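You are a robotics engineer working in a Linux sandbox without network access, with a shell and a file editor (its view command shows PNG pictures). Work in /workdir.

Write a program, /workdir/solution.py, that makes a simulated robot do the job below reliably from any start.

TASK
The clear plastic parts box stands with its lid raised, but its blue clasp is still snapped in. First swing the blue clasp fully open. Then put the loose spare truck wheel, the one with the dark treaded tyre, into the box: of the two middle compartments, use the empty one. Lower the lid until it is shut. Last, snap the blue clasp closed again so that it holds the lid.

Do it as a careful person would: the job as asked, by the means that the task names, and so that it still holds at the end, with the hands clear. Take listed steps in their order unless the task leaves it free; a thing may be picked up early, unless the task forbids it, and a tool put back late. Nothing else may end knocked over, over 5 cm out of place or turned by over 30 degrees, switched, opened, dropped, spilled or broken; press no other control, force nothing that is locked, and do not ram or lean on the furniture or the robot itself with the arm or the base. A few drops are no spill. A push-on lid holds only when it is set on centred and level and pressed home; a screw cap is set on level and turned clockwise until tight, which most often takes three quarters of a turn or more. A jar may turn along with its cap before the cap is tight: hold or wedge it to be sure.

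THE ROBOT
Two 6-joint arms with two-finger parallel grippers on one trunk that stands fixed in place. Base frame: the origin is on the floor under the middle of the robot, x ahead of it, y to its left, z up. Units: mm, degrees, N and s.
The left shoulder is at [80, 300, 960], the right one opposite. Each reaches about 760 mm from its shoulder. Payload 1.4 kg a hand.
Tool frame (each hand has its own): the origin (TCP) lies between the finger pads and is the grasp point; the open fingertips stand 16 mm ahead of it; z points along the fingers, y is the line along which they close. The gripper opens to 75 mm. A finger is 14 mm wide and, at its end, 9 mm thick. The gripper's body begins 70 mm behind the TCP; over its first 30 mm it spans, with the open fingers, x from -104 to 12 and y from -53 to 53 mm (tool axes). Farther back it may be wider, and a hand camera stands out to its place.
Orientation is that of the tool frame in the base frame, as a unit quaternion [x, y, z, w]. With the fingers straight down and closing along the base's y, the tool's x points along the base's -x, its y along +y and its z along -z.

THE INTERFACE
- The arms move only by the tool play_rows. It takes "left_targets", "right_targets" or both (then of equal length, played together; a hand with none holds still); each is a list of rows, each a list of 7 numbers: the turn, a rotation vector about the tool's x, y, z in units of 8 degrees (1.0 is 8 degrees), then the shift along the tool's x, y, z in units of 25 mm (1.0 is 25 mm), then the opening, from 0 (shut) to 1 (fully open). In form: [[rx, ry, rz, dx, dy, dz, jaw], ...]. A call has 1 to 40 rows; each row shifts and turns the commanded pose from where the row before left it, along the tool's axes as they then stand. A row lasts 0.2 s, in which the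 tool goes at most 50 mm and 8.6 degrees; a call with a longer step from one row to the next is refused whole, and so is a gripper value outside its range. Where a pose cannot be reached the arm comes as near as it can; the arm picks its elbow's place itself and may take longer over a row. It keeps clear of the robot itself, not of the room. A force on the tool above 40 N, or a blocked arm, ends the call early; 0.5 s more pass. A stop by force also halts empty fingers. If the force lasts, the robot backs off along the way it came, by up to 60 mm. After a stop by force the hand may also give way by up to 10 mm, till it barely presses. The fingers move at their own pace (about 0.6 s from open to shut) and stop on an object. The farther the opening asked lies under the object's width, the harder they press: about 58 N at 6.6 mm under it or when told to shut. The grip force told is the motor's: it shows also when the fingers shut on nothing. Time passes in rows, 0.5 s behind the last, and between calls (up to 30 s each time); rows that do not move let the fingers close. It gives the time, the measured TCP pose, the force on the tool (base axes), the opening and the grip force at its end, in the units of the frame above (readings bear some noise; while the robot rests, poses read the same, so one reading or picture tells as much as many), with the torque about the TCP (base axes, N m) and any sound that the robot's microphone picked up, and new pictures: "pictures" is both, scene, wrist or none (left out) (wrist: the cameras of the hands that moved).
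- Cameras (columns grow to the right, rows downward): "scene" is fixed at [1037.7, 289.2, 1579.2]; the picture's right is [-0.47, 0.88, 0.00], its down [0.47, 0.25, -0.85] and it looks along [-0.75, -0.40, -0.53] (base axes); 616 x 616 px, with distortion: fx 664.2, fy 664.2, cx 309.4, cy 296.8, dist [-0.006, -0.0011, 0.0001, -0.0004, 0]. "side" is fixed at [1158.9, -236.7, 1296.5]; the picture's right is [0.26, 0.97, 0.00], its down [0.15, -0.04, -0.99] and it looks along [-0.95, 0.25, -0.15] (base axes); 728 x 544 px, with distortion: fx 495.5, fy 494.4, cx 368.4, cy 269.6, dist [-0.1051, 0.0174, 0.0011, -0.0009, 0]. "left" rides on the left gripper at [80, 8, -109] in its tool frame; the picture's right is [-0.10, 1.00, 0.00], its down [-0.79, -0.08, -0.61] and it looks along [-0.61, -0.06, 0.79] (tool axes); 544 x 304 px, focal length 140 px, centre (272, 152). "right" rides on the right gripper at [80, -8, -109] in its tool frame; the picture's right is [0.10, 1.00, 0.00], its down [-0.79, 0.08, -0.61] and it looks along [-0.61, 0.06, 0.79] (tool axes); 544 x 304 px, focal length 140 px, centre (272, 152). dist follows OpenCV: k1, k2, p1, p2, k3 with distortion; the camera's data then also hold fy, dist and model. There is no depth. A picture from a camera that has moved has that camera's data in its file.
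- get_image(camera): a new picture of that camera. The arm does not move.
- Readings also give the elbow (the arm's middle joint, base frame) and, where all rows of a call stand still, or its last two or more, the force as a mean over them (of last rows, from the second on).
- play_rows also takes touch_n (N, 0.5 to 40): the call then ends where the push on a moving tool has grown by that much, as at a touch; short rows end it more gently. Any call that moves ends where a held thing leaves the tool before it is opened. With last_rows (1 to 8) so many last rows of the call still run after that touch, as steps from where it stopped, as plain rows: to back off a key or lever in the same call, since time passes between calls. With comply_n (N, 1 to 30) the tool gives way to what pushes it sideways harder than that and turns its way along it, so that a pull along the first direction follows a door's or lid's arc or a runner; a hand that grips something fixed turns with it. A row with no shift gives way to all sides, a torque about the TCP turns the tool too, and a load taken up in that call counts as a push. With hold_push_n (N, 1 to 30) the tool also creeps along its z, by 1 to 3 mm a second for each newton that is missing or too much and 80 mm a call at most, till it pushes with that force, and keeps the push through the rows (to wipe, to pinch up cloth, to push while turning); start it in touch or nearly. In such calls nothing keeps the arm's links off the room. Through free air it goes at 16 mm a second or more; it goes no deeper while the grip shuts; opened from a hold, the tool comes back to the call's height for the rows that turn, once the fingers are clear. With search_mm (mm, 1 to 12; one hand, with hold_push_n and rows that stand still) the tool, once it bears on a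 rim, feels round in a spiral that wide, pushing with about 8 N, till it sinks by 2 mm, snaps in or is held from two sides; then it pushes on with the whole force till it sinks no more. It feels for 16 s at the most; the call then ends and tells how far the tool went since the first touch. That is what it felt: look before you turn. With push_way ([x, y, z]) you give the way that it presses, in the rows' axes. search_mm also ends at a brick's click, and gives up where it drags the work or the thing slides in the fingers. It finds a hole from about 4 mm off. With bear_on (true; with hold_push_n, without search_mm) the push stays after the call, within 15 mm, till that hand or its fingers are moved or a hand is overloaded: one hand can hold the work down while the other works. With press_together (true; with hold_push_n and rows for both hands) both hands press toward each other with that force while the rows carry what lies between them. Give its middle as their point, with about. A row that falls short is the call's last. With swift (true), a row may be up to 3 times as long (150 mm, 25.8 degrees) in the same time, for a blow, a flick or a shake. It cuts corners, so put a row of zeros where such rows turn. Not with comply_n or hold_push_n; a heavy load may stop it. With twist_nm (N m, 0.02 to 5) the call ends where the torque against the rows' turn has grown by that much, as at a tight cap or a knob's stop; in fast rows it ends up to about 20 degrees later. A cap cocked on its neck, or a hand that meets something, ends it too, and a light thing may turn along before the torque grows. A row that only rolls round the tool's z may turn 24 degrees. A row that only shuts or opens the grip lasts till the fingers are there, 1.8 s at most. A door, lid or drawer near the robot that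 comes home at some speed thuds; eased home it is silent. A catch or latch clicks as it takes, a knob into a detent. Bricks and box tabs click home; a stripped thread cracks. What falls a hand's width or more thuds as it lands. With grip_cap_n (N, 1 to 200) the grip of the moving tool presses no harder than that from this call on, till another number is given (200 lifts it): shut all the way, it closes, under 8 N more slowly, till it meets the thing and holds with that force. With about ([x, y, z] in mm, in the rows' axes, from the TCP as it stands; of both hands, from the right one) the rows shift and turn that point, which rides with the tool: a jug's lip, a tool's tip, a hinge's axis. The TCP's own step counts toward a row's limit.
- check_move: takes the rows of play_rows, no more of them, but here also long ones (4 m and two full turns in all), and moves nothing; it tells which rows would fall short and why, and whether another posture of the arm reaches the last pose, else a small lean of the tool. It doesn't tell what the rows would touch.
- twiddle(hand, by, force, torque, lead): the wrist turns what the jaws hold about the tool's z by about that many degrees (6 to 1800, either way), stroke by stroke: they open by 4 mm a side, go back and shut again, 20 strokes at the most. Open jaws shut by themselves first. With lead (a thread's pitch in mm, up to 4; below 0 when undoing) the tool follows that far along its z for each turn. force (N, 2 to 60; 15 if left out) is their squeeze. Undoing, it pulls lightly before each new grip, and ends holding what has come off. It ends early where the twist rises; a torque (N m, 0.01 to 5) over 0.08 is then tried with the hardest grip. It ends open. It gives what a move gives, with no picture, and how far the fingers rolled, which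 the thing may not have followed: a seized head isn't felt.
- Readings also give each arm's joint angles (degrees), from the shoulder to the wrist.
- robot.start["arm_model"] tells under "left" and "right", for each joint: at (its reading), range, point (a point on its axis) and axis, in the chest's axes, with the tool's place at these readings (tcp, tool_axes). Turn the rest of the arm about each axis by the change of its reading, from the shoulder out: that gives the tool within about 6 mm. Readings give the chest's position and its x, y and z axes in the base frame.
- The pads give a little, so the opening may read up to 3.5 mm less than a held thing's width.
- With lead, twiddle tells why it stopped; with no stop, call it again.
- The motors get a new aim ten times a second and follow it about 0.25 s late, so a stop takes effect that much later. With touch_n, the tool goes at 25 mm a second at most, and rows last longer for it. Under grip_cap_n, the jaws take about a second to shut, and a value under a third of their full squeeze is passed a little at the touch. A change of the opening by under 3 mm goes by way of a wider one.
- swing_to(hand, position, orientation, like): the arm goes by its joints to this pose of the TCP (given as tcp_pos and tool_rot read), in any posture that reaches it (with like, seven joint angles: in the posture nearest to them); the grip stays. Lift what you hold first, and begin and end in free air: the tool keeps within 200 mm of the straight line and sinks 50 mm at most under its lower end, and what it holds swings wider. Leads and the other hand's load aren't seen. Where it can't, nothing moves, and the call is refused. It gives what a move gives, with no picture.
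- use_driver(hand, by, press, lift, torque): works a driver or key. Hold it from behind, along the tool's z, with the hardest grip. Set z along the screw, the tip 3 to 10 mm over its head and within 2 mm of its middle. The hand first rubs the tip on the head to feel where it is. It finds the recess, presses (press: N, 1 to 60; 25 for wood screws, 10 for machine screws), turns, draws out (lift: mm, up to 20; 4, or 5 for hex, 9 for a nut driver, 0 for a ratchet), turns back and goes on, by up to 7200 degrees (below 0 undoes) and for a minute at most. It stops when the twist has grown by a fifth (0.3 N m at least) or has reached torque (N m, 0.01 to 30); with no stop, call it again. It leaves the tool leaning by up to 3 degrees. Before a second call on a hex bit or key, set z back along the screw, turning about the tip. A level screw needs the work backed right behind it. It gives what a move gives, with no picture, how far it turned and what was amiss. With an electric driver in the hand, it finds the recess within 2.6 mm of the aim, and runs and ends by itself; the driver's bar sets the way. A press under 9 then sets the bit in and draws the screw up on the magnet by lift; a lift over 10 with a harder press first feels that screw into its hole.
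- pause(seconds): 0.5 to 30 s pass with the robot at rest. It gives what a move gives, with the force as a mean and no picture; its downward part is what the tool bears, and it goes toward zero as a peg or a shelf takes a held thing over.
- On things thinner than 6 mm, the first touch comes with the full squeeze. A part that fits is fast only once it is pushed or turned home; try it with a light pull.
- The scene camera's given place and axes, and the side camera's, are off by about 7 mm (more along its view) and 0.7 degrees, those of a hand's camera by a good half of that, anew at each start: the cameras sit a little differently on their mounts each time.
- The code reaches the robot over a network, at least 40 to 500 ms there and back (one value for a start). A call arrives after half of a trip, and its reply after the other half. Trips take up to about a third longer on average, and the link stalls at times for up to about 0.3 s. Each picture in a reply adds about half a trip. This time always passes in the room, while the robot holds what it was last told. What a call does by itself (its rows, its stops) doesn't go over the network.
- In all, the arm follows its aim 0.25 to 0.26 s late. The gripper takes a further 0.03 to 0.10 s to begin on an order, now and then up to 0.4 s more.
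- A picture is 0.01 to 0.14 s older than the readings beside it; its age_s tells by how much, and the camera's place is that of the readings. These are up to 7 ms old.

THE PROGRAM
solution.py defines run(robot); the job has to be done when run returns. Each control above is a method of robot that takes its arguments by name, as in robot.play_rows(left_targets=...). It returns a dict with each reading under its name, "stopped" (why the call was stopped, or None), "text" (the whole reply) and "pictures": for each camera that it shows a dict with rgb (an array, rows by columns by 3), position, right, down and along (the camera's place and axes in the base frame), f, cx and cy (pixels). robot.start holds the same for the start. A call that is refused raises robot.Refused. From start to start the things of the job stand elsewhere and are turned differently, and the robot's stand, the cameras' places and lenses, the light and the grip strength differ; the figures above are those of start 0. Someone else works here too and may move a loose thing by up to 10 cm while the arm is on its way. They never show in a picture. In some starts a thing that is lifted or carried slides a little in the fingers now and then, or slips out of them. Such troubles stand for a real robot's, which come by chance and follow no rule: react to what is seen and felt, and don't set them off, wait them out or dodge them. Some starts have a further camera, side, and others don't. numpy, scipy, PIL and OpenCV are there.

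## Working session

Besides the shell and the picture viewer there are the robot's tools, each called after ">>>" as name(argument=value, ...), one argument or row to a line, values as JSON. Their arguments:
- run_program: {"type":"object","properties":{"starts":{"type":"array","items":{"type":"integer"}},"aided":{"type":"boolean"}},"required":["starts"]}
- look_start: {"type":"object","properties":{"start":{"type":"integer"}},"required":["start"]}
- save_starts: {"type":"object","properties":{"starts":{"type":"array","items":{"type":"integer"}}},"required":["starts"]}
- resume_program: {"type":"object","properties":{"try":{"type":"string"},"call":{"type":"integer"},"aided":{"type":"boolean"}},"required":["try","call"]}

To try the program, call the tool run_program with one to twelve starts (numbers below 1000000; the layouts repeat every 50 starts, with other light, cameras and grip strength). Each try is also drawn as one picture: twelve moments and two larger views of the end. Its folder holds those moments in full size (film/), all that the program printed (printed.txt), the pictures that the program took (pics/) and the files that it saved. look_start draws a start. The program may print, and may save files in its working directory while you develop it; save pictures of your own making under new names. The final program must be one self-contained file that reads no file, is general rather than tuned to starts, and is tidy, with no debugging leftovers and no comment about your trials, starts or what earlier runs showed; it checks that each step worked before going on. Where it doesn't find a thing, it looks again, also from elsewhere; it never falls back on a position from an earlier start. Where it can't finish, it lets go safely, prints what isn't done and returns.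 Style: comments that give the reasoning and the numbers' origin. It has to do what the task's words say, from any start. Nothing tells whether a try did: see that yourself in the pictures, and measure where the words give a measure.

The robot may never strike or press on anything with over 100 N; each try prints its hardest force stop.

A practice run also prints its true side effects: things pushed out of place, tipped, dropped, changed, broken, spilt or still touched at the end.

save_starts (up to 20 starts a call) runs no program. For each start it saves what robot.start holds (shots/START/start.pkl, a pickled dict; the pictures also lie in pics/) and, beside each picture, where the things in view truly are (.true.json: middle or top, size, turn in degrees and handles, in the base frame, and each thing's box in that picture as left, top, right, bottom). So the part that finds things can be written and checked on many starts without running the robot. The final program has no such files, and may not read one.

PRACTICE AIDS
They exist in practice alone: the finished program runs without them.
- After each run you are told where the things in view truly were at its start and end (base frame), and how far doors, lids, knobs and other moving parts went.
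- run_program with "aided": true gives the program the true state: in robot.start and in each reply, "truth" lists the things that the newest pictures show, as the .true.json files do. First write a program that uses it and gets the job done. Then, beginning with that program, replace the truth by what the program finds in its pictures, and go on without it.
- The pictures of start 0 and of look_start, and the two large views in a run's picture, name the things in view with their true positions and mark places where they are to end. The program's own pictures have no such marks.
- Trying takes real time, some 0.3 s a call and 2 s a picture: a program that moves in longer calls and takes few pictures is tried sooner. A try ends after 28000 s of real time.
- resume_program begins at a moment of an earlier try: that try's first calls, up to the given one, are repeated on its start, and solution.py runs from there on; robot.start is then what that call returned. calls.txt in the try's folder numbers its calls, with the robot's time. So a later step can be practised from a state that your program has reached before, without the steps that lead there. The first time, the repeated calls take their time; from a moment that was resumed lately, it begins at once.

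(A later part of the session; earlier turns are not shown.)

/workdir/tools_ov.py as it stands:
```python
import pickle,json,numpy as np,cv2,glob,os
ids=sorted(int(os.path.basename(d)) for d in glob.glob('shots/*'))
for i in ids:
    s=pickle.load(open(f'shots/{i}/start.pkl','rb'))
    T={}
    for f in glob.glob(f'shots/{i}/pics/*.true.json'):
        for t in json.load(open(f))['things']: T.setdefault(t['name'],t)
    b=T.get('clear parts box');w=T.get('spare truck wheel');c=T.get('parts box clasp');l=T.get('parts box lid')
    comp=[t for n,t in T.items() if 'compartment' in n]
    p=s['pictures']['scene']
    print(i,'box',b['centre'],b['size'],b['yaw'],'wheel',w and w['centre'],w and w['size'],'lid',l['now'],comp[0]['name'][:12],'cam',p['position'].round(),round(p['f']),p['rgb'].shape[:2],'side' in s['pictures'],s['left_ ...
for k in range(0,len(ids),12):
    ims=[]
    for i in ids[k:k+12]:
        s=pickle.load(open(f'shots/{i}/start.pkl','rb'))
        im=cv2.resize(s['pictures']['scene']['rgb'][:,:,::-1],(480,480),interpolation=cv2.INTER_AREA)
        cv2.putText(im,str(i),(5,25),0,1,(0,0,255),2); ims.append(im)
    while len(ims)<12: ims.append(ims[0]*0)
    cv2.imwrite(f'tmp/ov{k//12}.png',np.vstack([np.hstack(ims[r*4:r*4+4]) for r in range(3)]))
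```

View /workdir/tmp/ov0.png

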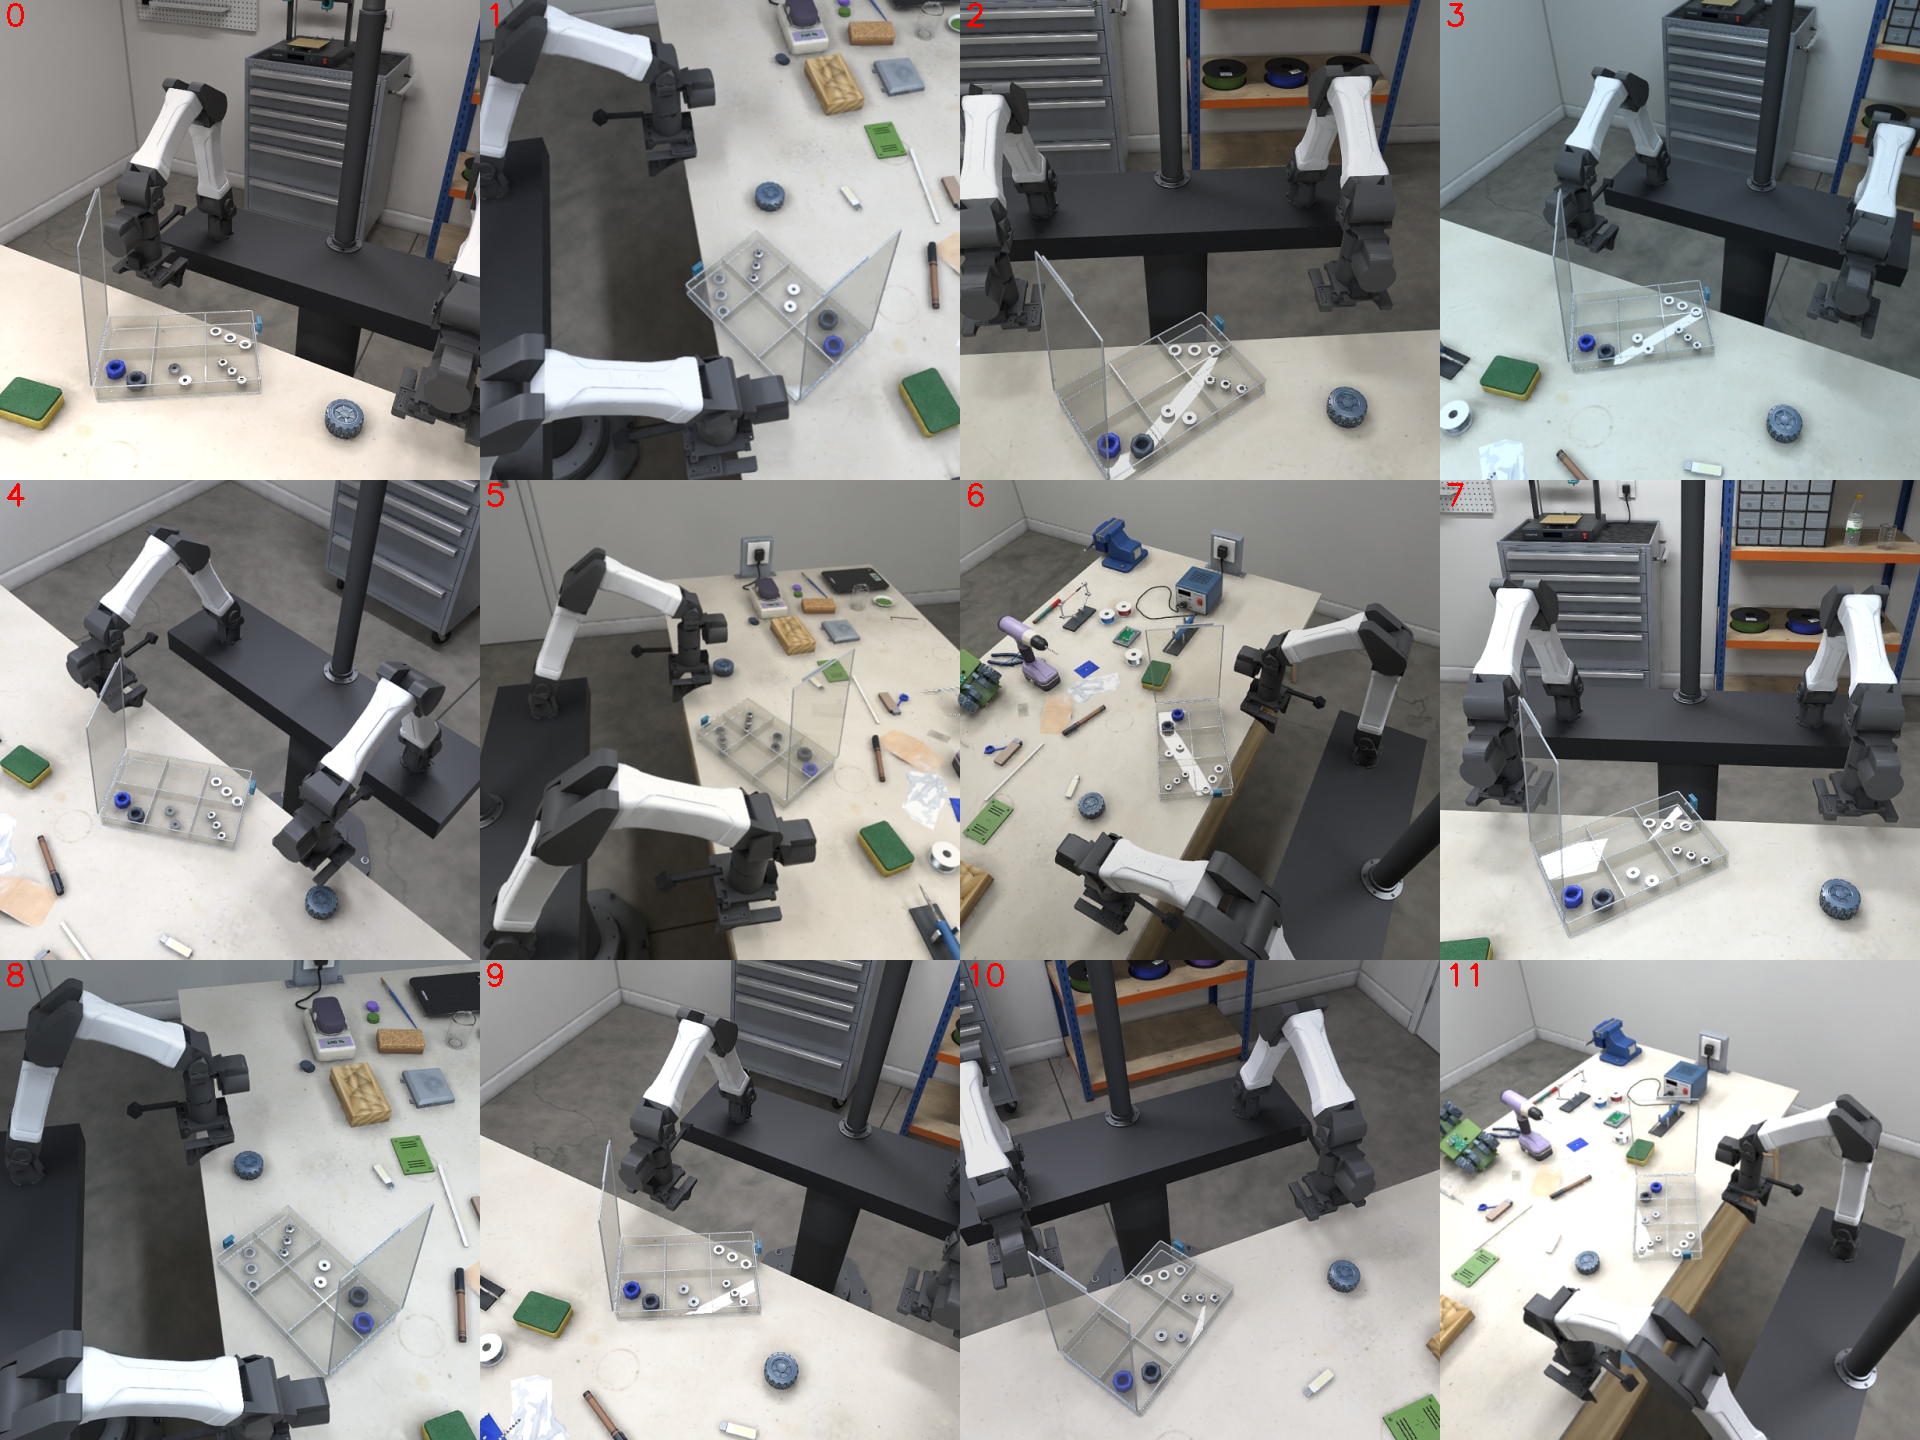

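View /workdir/tmp/ov1.png

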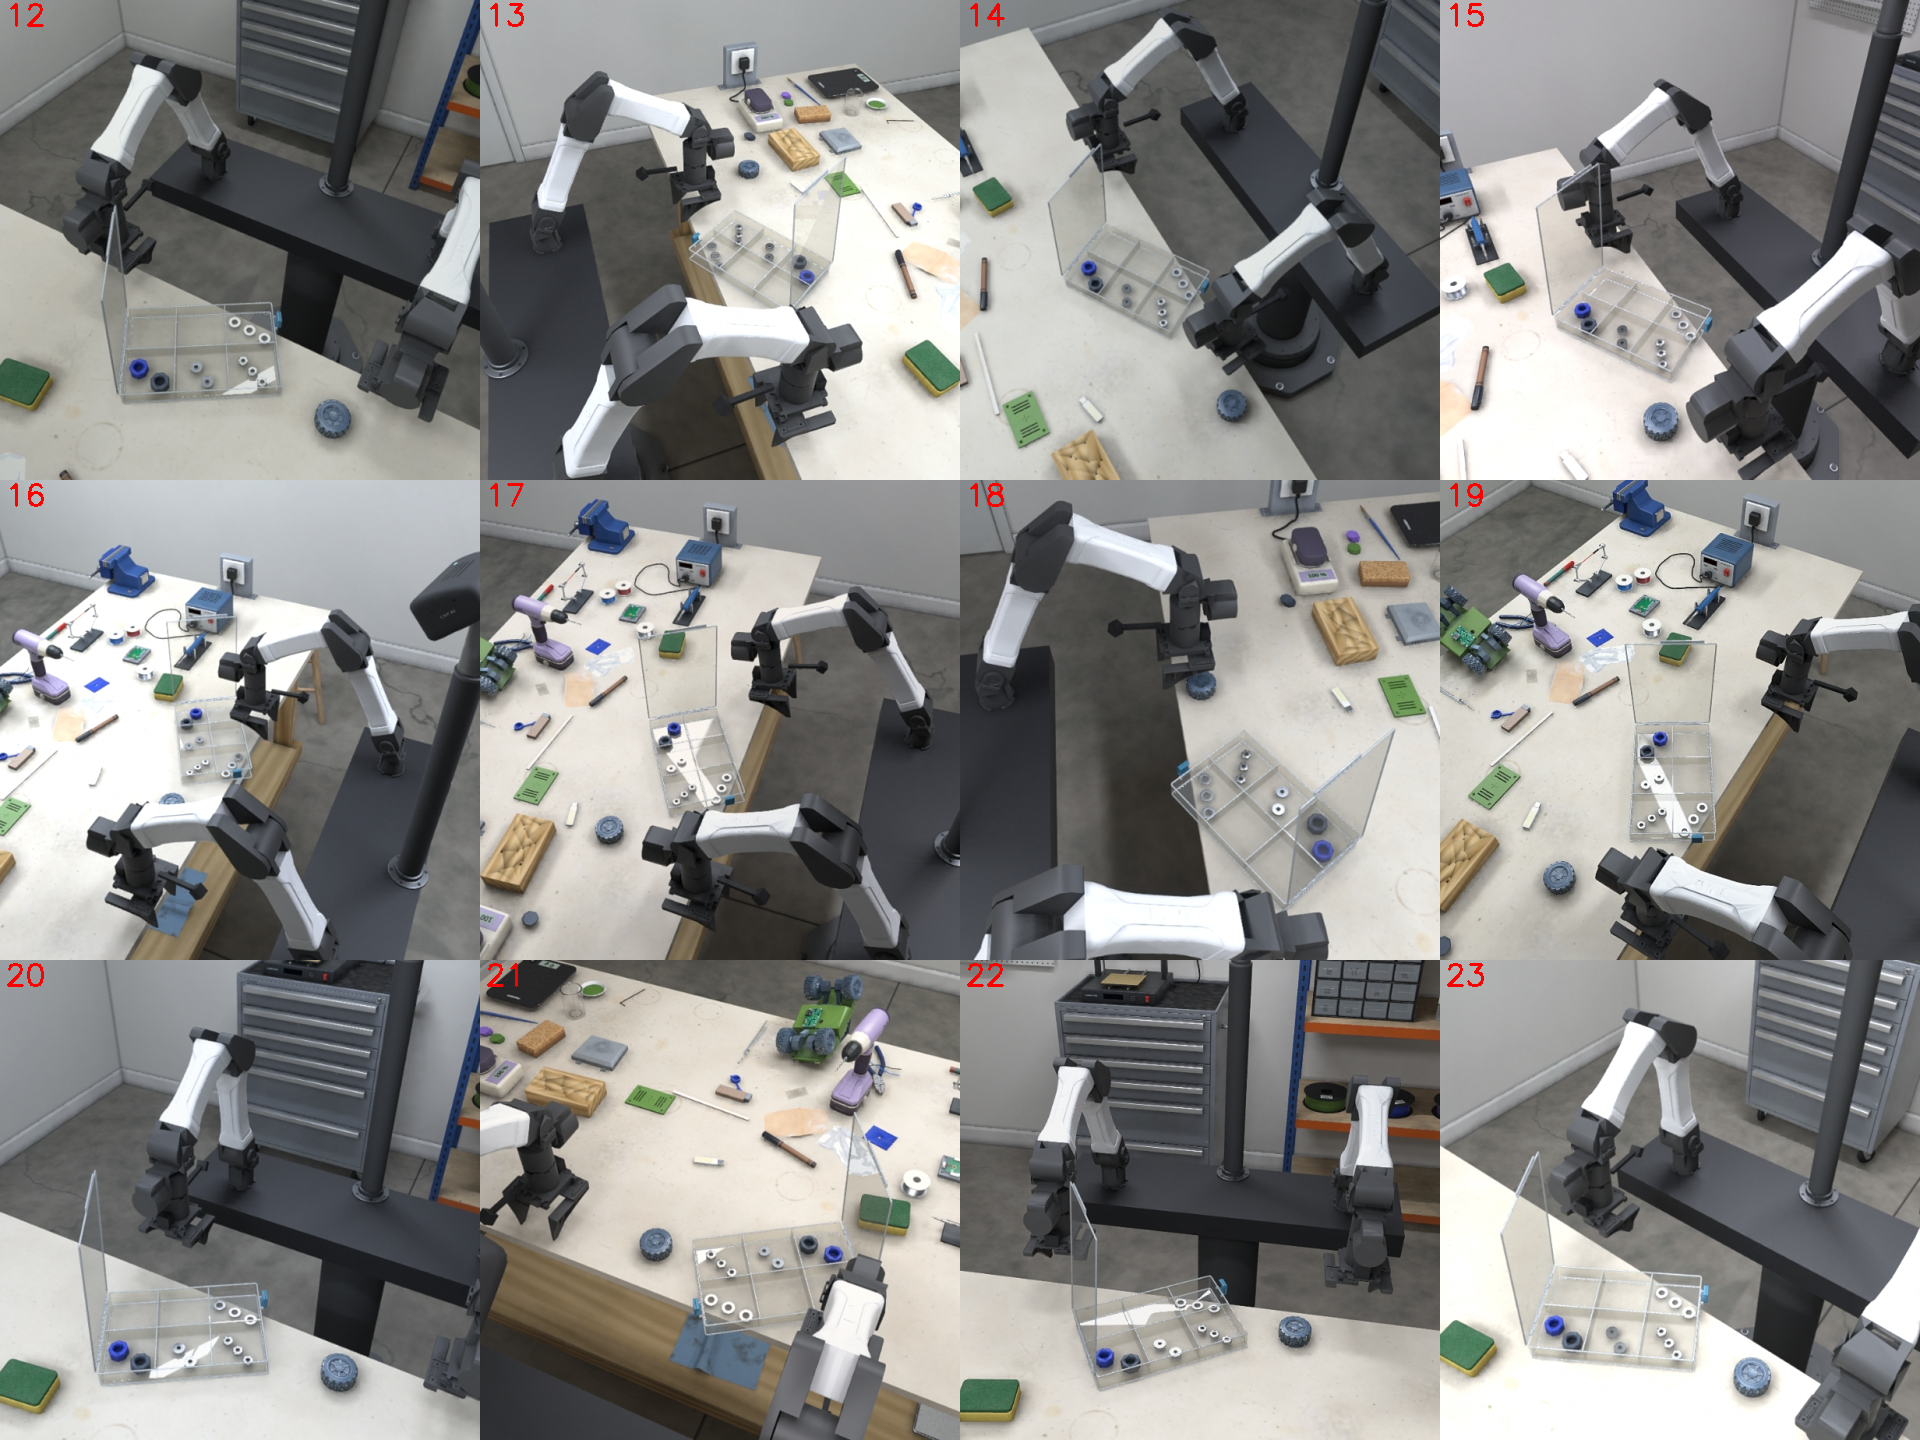

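```bash
cd /workdir; python3 tools_ov.py | tail -10; cat > tmp/z.py <<'E'
import pickle,json,numpy as np,cv2
ims=[]
for i in [0,1,2,7,8,15,18,19,21,23,26,28]:
    s=pickle.load(open(f'shots/{i}/start.pkl','rb'))
    t=[t for t in json.load(open(f'shots/{i}/pics/000_scene.true.json'))['things'] if t['name']=='parts box clasp'][0]
    b=t['box'];cx=(b[0]+b[2])//2;cy=(b[1]+b[3])//2
    im=s['pictures']['scene']['rgb'][cy-25:cy+25,cx-25:cx+25,::-1]
    ims.append(cv2.resize(im,(400,400),interpolation=cv2.INTER_CUBIC))
cv2.imwrite('tmp/z.png',np.vstack([np.hstack(ims[r*4:r*4+4]) for r in range(3)]))
s=pickle.load(open(f'shots/18/start.pkl','rb'))
cv2.imwrite('tmp/z2.png',cv2.resize(s['pictures']['scene']['rgb'][290:570,250:580,::-1],None,fx=4,fy=4,interpolation=cv2.INTER_CUBIC))
E
python3 tmp/z.py
```

```text
40 box [580.0, -183.0, 878.0] [180.0, 285.0, 36.0] -148.0 wheel [515.0, 189.0, 874.0] [61.0, 61.0, 27.0] lid 85.0 middle right cam [1020. -372. 1717.] 820 (616, 616) True [395.3, 299.7, 886.0] [396.6, -301.3, 884.2]
41 box [530.0, -13.0, 878.0] [180.0, 285.0, 36.0] -148.0 wheel [647.0, 213.0, 874.0] [61.0, 61.0, 27.0] lid 85.0 middle right cam [ 204. -676. 2123.] 840 (616, 616) True [397.1, 299.7, 885.2] [397.0, -299.8, 884.7]
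42 box [580.0, 55.0, 878.0] [180.0, 285.0, 36.0] -148.0 wheel [617.0, 388.0, 874.0] [61.0, 61.0, 27.0] lid 85.0 middle right cam [1113.  189. 1745.] 739 (616, 616) True [397.8, 303.5, 885.1] [393.5, -303.3, 884.3]
43 box [530.0, -93.0, 878.0] [180.0, 285.0, 36.0] -148.0 wheel [550.0, 187.0, 874.0] [61.0, 61.0, 27.0] lid 85.0 middle right cam [1009.  200. 1681.] 640 (616, 616) True [397.2, 297.5, 886.3] [398.1, -302.5, 885.4]
44 box [530.0, 71.0, 878.0] [180.0, 285.0, 36.0] -148.0 wheel [487.0, 323.0, 874.0] [61.0, 61.0, 27.0] lid 85.0 middle right cam [ 948.   66. 1810.] 840 (616, 616) True [395.1, 300.7, 887.1] [397.7, -296.4, 884.1]
45 box [530.0, -24.0, 878.0] [180.0, 285.0, 36.0] -148.0 wheel [479.0, 212.0, 874.0] [61.0, 61.0, 27.0] lid 85.0 middle right cam [ 912.  419. 1649.] 661 (616, 616) True [398.3, 299.4, 885.9] [399.2, -302.0, 884.9]
46 box [530.0, -237.0, 878.0] [180.0, 285.0, 36.0] -148.0 wheel [529.0, 46.0, 874.0] [61.0, 61.0, 27.0] lid 85.0 middle right cam [ 906.  195. 1871.] 713 (616, 616) True [397.1, 299.4, 886.5] [398.9, -299.4, 885.8]
47 box [562.0, 0.0, 878.0] [180.0, 285.0, 36.0] -148.0 wheel [580.0, 270.0, 874.0] [61.0, 61.0, 27.0] lid 85.0 middle right cam [ 983.  350. 1701.] 618 (616, 616) True [397.5, 300.9, 885.2] [398.9, -303.0, 884.5]
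48 box [580.0, -121.0, 878.0] [180.0, 285.0, 36.0] -148.0 wheel [605.0, 266.0, 874.0] [61.0, 61.0, 27.0] lid 85.0 middle right cam [ 122. -545. 1752.] 694 (616, 616) True [398.3, 298.3, 884.8] [397.8, -302.9, 884.4]
49 box [580.0, -37.0, 878.0] [180.0, 285.0, 36.0] -148.0 wheel [694.0, 255.0, 874.0] [61.0, 61.0, 27.0] lid 85.0 middle right cam [  64. -508. 1743.] 649 (616, 616) True [398.5, 302.6, 886.1] [397.7, -302.0, 884.5]
```

View /workdir/tmp/z.png

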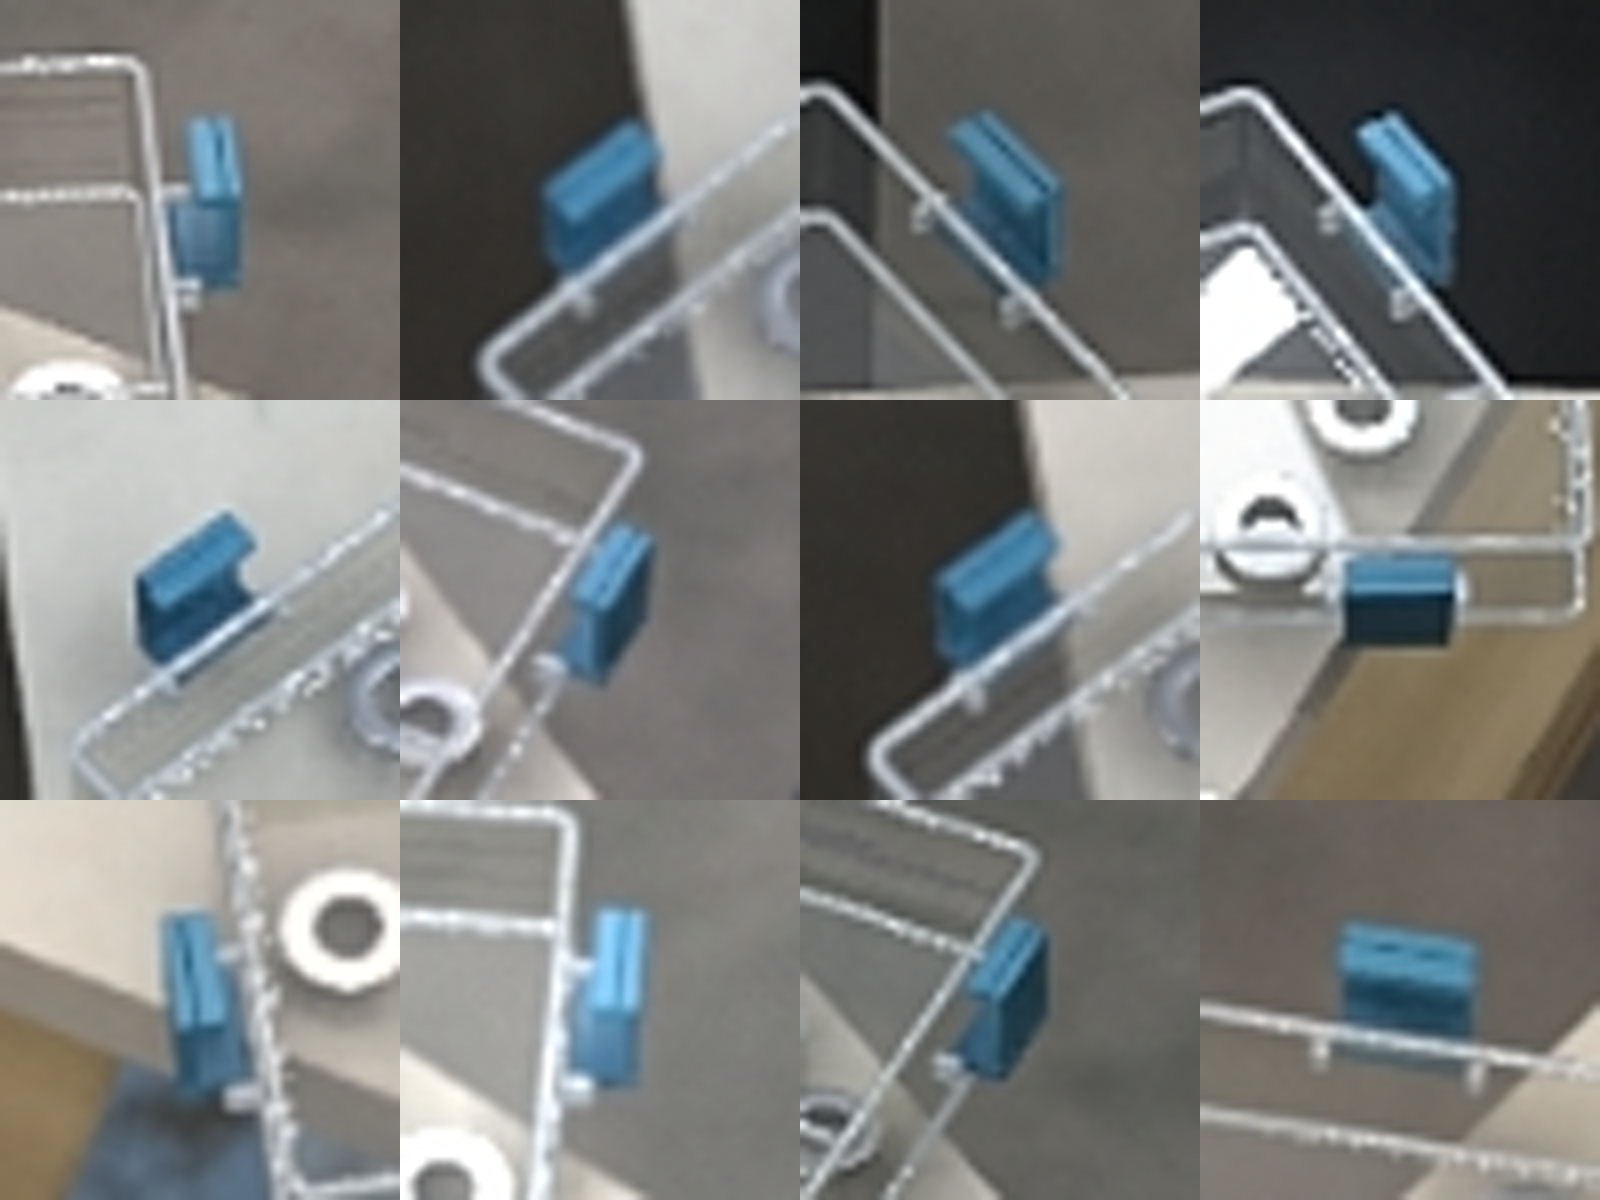

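View /workdir/tmp/z2.png

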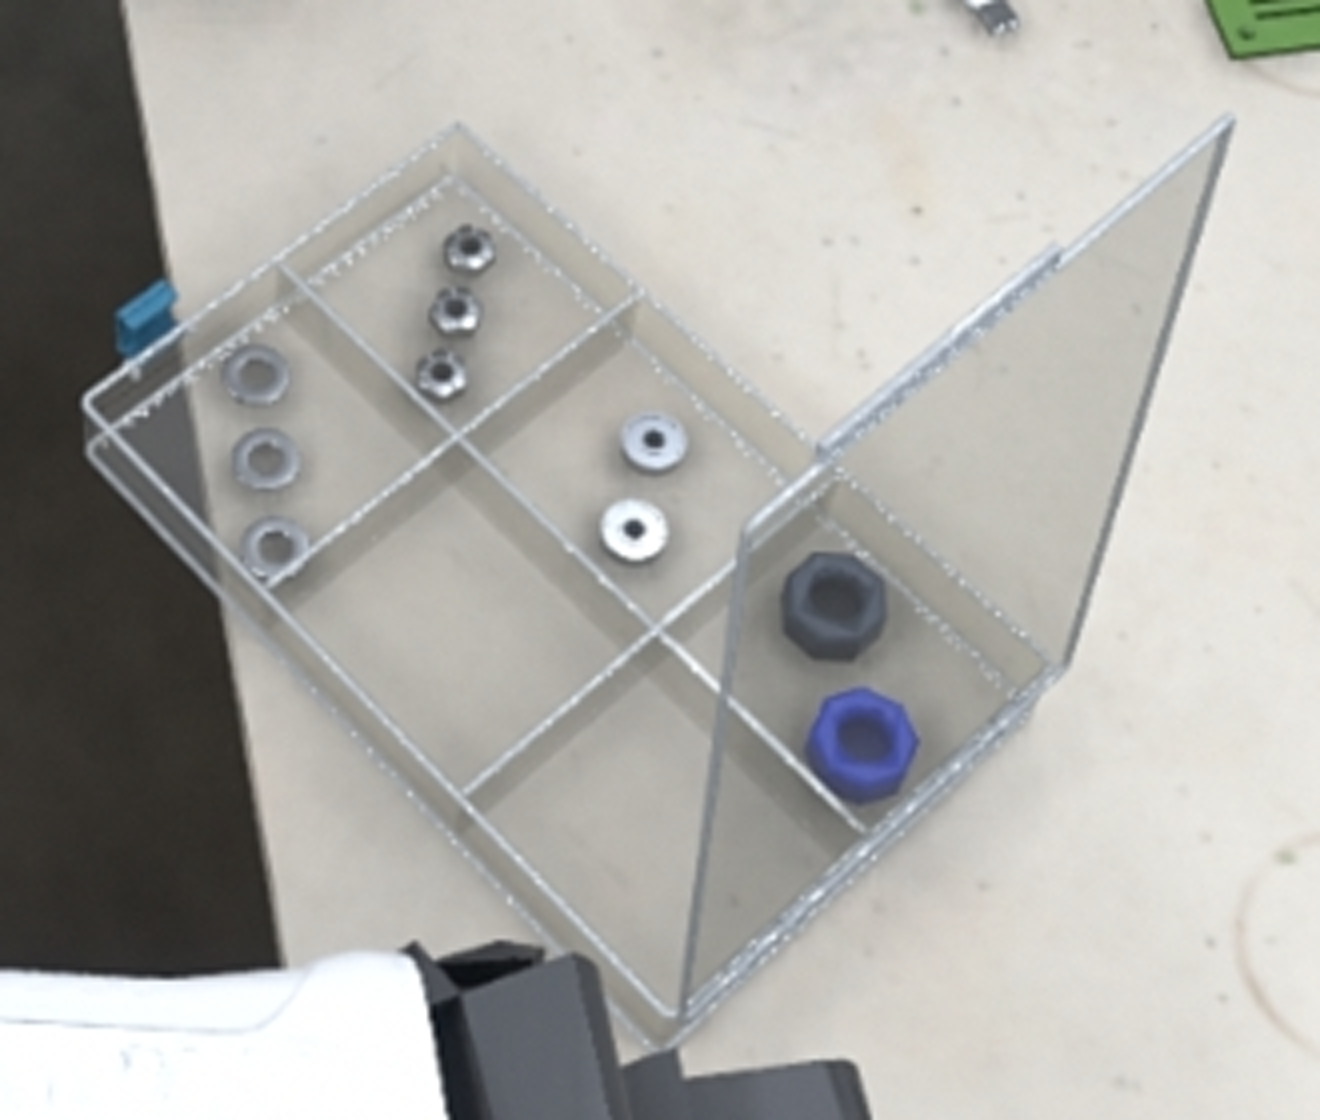

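```bash
cd /workdir; mkdir -p dev; cat > dev/base0.py <<'E'
import numpy as np, pickle, cv2
from scipy.spatial.transform import Rotation as Rot
np.set_printoptions(precision=1, suppress=True, linewidth=150)
LOG=[]
def save_log():
    pickle.dump(LOG,open('log.pkl','wb'))
def pose_of(r,h):
    return np.array(r[h+'_tcp_pos'],float), Rot.from_quat(r[h+'_tool_rot']).as_matrix()
def down(yaw,pitch=0):
    # yaw: direction the hand faces (-x tool); pitch: fingers lean forward
    R=np.diag([-1.,1,-1])
    return Rot.from_euler('z',yaw,degrees=True).as_matrix()@Rot.from_euler('y',-pitch,degrees=True).as_matrix()@R
class Arm:
    def __init__(s,robot,h):
        s.robot=robot;s.h=h;s.p,s.R=pose_of(robot.start,h);s.jaw=1.0;s.last=robot.start
    def rows(s,p,R,jaw=None,v=40,w=8):
        if jaw is not None: s.jaw=jaw
        rv=Rot.from_matrix(s.R.T@R).as_rotvec()
        n=int(max(1,np.ceil(np.linalg.norm(p-s.p)/v),np.ceil(np.degrees(np.linalg.norm(rv))/w)))
        out=[];dp=(p-s.p)/n
        for i in range(n):
            out.append([*(np.degrees(rv)/n/8),*(s.R.T@dp/25),s.jaw])
            s.R=s.R@Rot.from_rotvec(rv/n).as_matrix()
        s.p=np.array(p,float)
        return [[float(x) for x in r] for r in out]
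    def play(s,rows,tag='',**k):
        r=s.robot.play_rows(**{s.h+'_targets':rows},**k)
        s.last=r
        p,R=pose_of(r,s.h)
        print(tag,s.h,'t',r['time_s'],'cmd',s.p,'err',p-s.p,'rerr',np.degrees(Rot.from_matrix(R@s.R.T).as_rotvec()),'F',r[s.h+'_contact_force'],'w',r[s.h+'_gripper_width'],'stop',r['stopped'], r.get('sound',''))
        LOG.append(dict(r,tag=tag,cmd=(s.p.copy(),s.R.copy()),hand=s.h))
        return r
    def go(s,p,R,jaw=None,v=40,w=8,hold=0,tag='',**k):
        rows=s.rows(np.array(p,float),R,jaw,v,w)+[[0,0,0,0,0,0,s.jaw]]*hold
        return s.play(rows,tag,**k)
def truth(r,name):
    for t in r.get('truth',[]):
        if name in t['name']: return t
def box_frame(robot):
    b=truth(robot.start,'clear parts box')
    a=np.radians(b['yaw']-90)
    B=Rot.from_euler('z',a).as_matrix()
    o=np.array([b['centre'][0],b['centre'][1],860.])
    return o,B,np.degrees(a)
E
cat dev/base0.py - > solution.py <<'E'
def run(robot):
    LOG.append(robot.start)
    o,B,a=box_frame(robot)
    W=lambda u,v,z:o+B@np.array([u,v,z])
    L=Arm(robot,'left')
    r=L.go(L.p+[0,0,150],L.R,tag='up')
    print(r['text']); print(r.keys())
    L.go(L.p,L.R,hold=2,tag='still')
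    L.go(L.p,L.R,hold=2,tag='still')
    R=down(a+180)
    L.go(W(150,50,170),R,tag='over',pictures='both')
    L.go(W(150,50,100),R,tag='over2',pictures='wrist')
    L.go(W(150,50,70),R,jaw=.55,hold=2,tag='over3',pictures='both')
    L.go(W(150,50,70),R,jaw=0,hold=3,tag='closed',pictures='both')
    L.go(W(150,50,120),R,jaw=1,tag='up')
    r=L.go(W(30,45,130),R,jaw=1,tag='comp',pictures='both')
    L.go(W(130,20,130),down(a+180,30),tag='pitch30',pictures='both')
    L.go(W(200,50,70),down(a+180,45),jaw=0,tag='pitch45',pictures='both')
    print(r['text']); print(r['truth'][:2])
    save_log()
E
```

```text
(no output)
```

>>> run_program(
  starts=[2],
  aided=true,
)

```text
start 2: the program ran to its end; ended at 16 s after 11 calls; force stops 0; side effects: none; picture: runs/005_start2/film.png
truly, at the start (base frame, mm): parts box clasp middle [457.0, 70.0, 891.0], turned to 0.0 degrees (shut 0.0, open 70.0); spare truck wheel middle [626.0, 257.0, 874.0], turned -167.0 degrees; middle right compartment top [542.0, -57.0, 863.0], turned -148.0 degrees; parts box lid middle [650.0, -145.0, 1042.0], turned to 85.0 degrees (shut 0.0, open 105.0); washer middle [494.0, 58.0, 865.0], turned -147.0 degrees; nut middle [579.0, 96.0, 868.0], turned -147.0 degrees; nut middle [568.0, 71.0, 868.0], turned -122.0 degrees; washer middle [491.0, 24.0, 865.0], turned -147.0 degrees; nut middle [558.0, 45.0, 868.0], turned -97.0 degrees; washer middle [489.0, -11.0, 865.0], turned -147.0 degrees; clear parts box middle [580.0, -33.0, 878.0], turned -148.0 degrees; blue spare wheel hub middle [666.0, -115.0, 873.0], turned -127.0 degrees; ball bearing middle [612.0, -25.0, 867.0], turned -147.0 degrees; grey spare wheel hub middle [671.0, -65.0, 873.0], turned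 -147.0 degrees; ball bearing middle [626.0, 8.0, 867.0], turned -147.0 degrees; sponge middle [795.0, -300.0, 876.0]
truly, at the end (base frame, mm): parts box clasp middle [457.0, 70.0, 891.0], turned to 0.0 degrees (shut 0.0, open 70.0); spare truck wheel middle [626.0, 257.0, 874.0], turned -167.0 degrees; middle right compartment top [542.0, -57.0, 863.0], turned -148.0 degrees; parts box lid middle [650.0, -145.0, 1042.0], turned to 85.0 degrees (shut 0.0, open 105.0); washer middle [494.0, 58.0, 865.0], turned -147.0 degrees; washer middle [489.0, -11.0, 865.0], turned -147.0 degrees; clear parts box middle [580.0, -33.0, 878.0], turned -148.0 degrees; blue spare wheel hub middle [666.0, -115.0, 873.0], turned -127.0 degrees; washer middle [491.0, 24.0, 865.0], turned -147.0 degrees; nut middle [579.0, 96.0, 868.0], turned -147.0 degrees; nut middle [568.0, 71.0, 868.0], turned -122.0 degrees; ball bearing middle [612.0, -25.0, 867.0], turned -147.0 degrees; nut middle [558.0, 45.0, 868.0], turned -97.0 degrees; grey spare wheel hub middle [671.0, -65.0, 873.0], turned -147.0 degrees; ball bearing middle [626.0, 8.0, 867.0], turned -147.0 degrees; sponge middle [795.0, -300.0, 876.0]
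truly, parts that move: parts box clasp turns from 0 (shut) to 70 (open) degrees: 0 at the start, 0 to 0 on the way, 0 at the end; parts box lid turns from 0 (shut) to 105 (open) degrees: 85 at the start, 85 to 85 on the way, 85 at the end
d [ 395.4  300.2 1035.9] err [ -0.4  -0.6 -30.2] rerr [-0.1  0.1 -0.1] F [-2.9, 0.3, -1.5] w 74.8 stop None 
still left t 4.2 cmd [ 395.4  300.2 1035.9] err [ -0.3  -0.6 -30.2] rerr [-0.1  0.1 -0.1] F [-3.3, -0.2, -1.7] w 74.8 stop None 
over left t 5.3 cmd [ 458.1   67.7 1030. ] err [-56.8 203.2 -22.5] rerr [ 0.1 -0.6 50.5] F [1.2, -0.5, 1.3] w 74.8 stop None 
over2 left t 6.6 cmd [458.1  67.7 960. ] err [-54.5 203.7 -24.3] rerr [ 0.2 -0.4 50.5] F [3.8, -1.2, 0.5] w 74.8 stop None 
over3 left t 8.0 cmd [458.1  67.7 930. ] err [-54.3 203.8 -20.6] rerr [-0.1 -0.9 50.5] F [0.0, -0.6, 1.4] w 40.9 stop None 
closed left t 9.9 cmd [458.1  67.7 930. ] err [-55.5 203.9 -22.2] rerr [-0.  -0.8 50.5] F [1.2, 0.6, 1.4] w 0.0 stop None 
up left t 11.2 cmd [458.1  67.7 980. ] err [-57.7 204.3 -31.1] rerr [ 0.7  0.4 50.4] F [-0.3, 0.8, -2.0] w 74.7 stop None 
comp left t 12.6 cmd [525.9 -31.4 990. ] err [-59.3 296.8 -27.5] rerr [ 0.  -0.7 50.4] F [-13.2, 0.1, -4.3] w 74.7 stop None 
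pitch30 left t 14.4 cmd [494.1  66.6 990. ] err [-120.3  237.1  -30.3] rerr [ 0.4 -0.6 50.7] F [1.6, -1.0, 1.0] w 74.7 stop None 
pitch45 left t 15.9 cmd [431.6 110.1 930. ] err [-130.7  172.9  -29.6] rerr [ 0.1 -0.8 50. ] F [0.7, 1.2, 2.5] w 0.3 stop None 
time_s: 12.6
left_tcp_pos: [466.6, 265.4, 962.5]
left_tool_rot: [0.066, 0.998, 0.003, 0.005]
left_contact_force: [-13.2, 0.1, -4.3]
left_ft_torque: [-0.01, -0.07, 0.04]
left_gripper_width: 74.7
left_gripper_force: 0.1
left_joint angles: [5.3, 43.8, 0.0, 47.9, 87.7, 90.3, -2.4]
left_elbow: [263.5, 282.3, 1148.9]
left hand out of reach, approached as far as the arm can: row 3 (row 3: joint 4 at its end (1 is at the shoulder); short by 24.0 mm and 0.0 degrees)
right_tcp_pos: [398.7, -299.8, 884.6]
right_tool_rot: [-0.004, 1.0, -0.003, 0.003]
right_contact_force: [0.2, -0.4, 0.8]
right_ft_torque: [0.0, -0.04, 0.03]
right_gripper_width: 75.0
right_gripper_force: 0.0
right_joint angles: [0.2, 26.8, 0.0, 93.2, 59.6, 90.3, -0.3]
right_elbow: [199.0, -299.8, 1196.1]
left joints allow a turn about the tool's z of: [120.0, -120.0]
chest position: [-0.1, -0.0, 959.9]
chest axes: [[1.0, 0.0, 0.0], [0.0, 1.0, 0.0], [0.0, 0.0, 1.0]]
[{'name': 'parts box clasp', 'centre': [457.0, 70.0, 891.0], 'moves': 'turns', 'axis': [-0.85, -0.53, 0.0], 'pivot': [460.0, 65.0, 882.0], 'now': 0.0, 'shut_open': [0.0, 70.0]}, {'name': 'spare truck wheel', 'centre': [626.0, 257.0, 874.0], 'size': [61.0, 61.0, 27.0], 'yaw': -167.0, 'tilt': 0, 'foot_top_z': [860.0, 887.0]}]
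```

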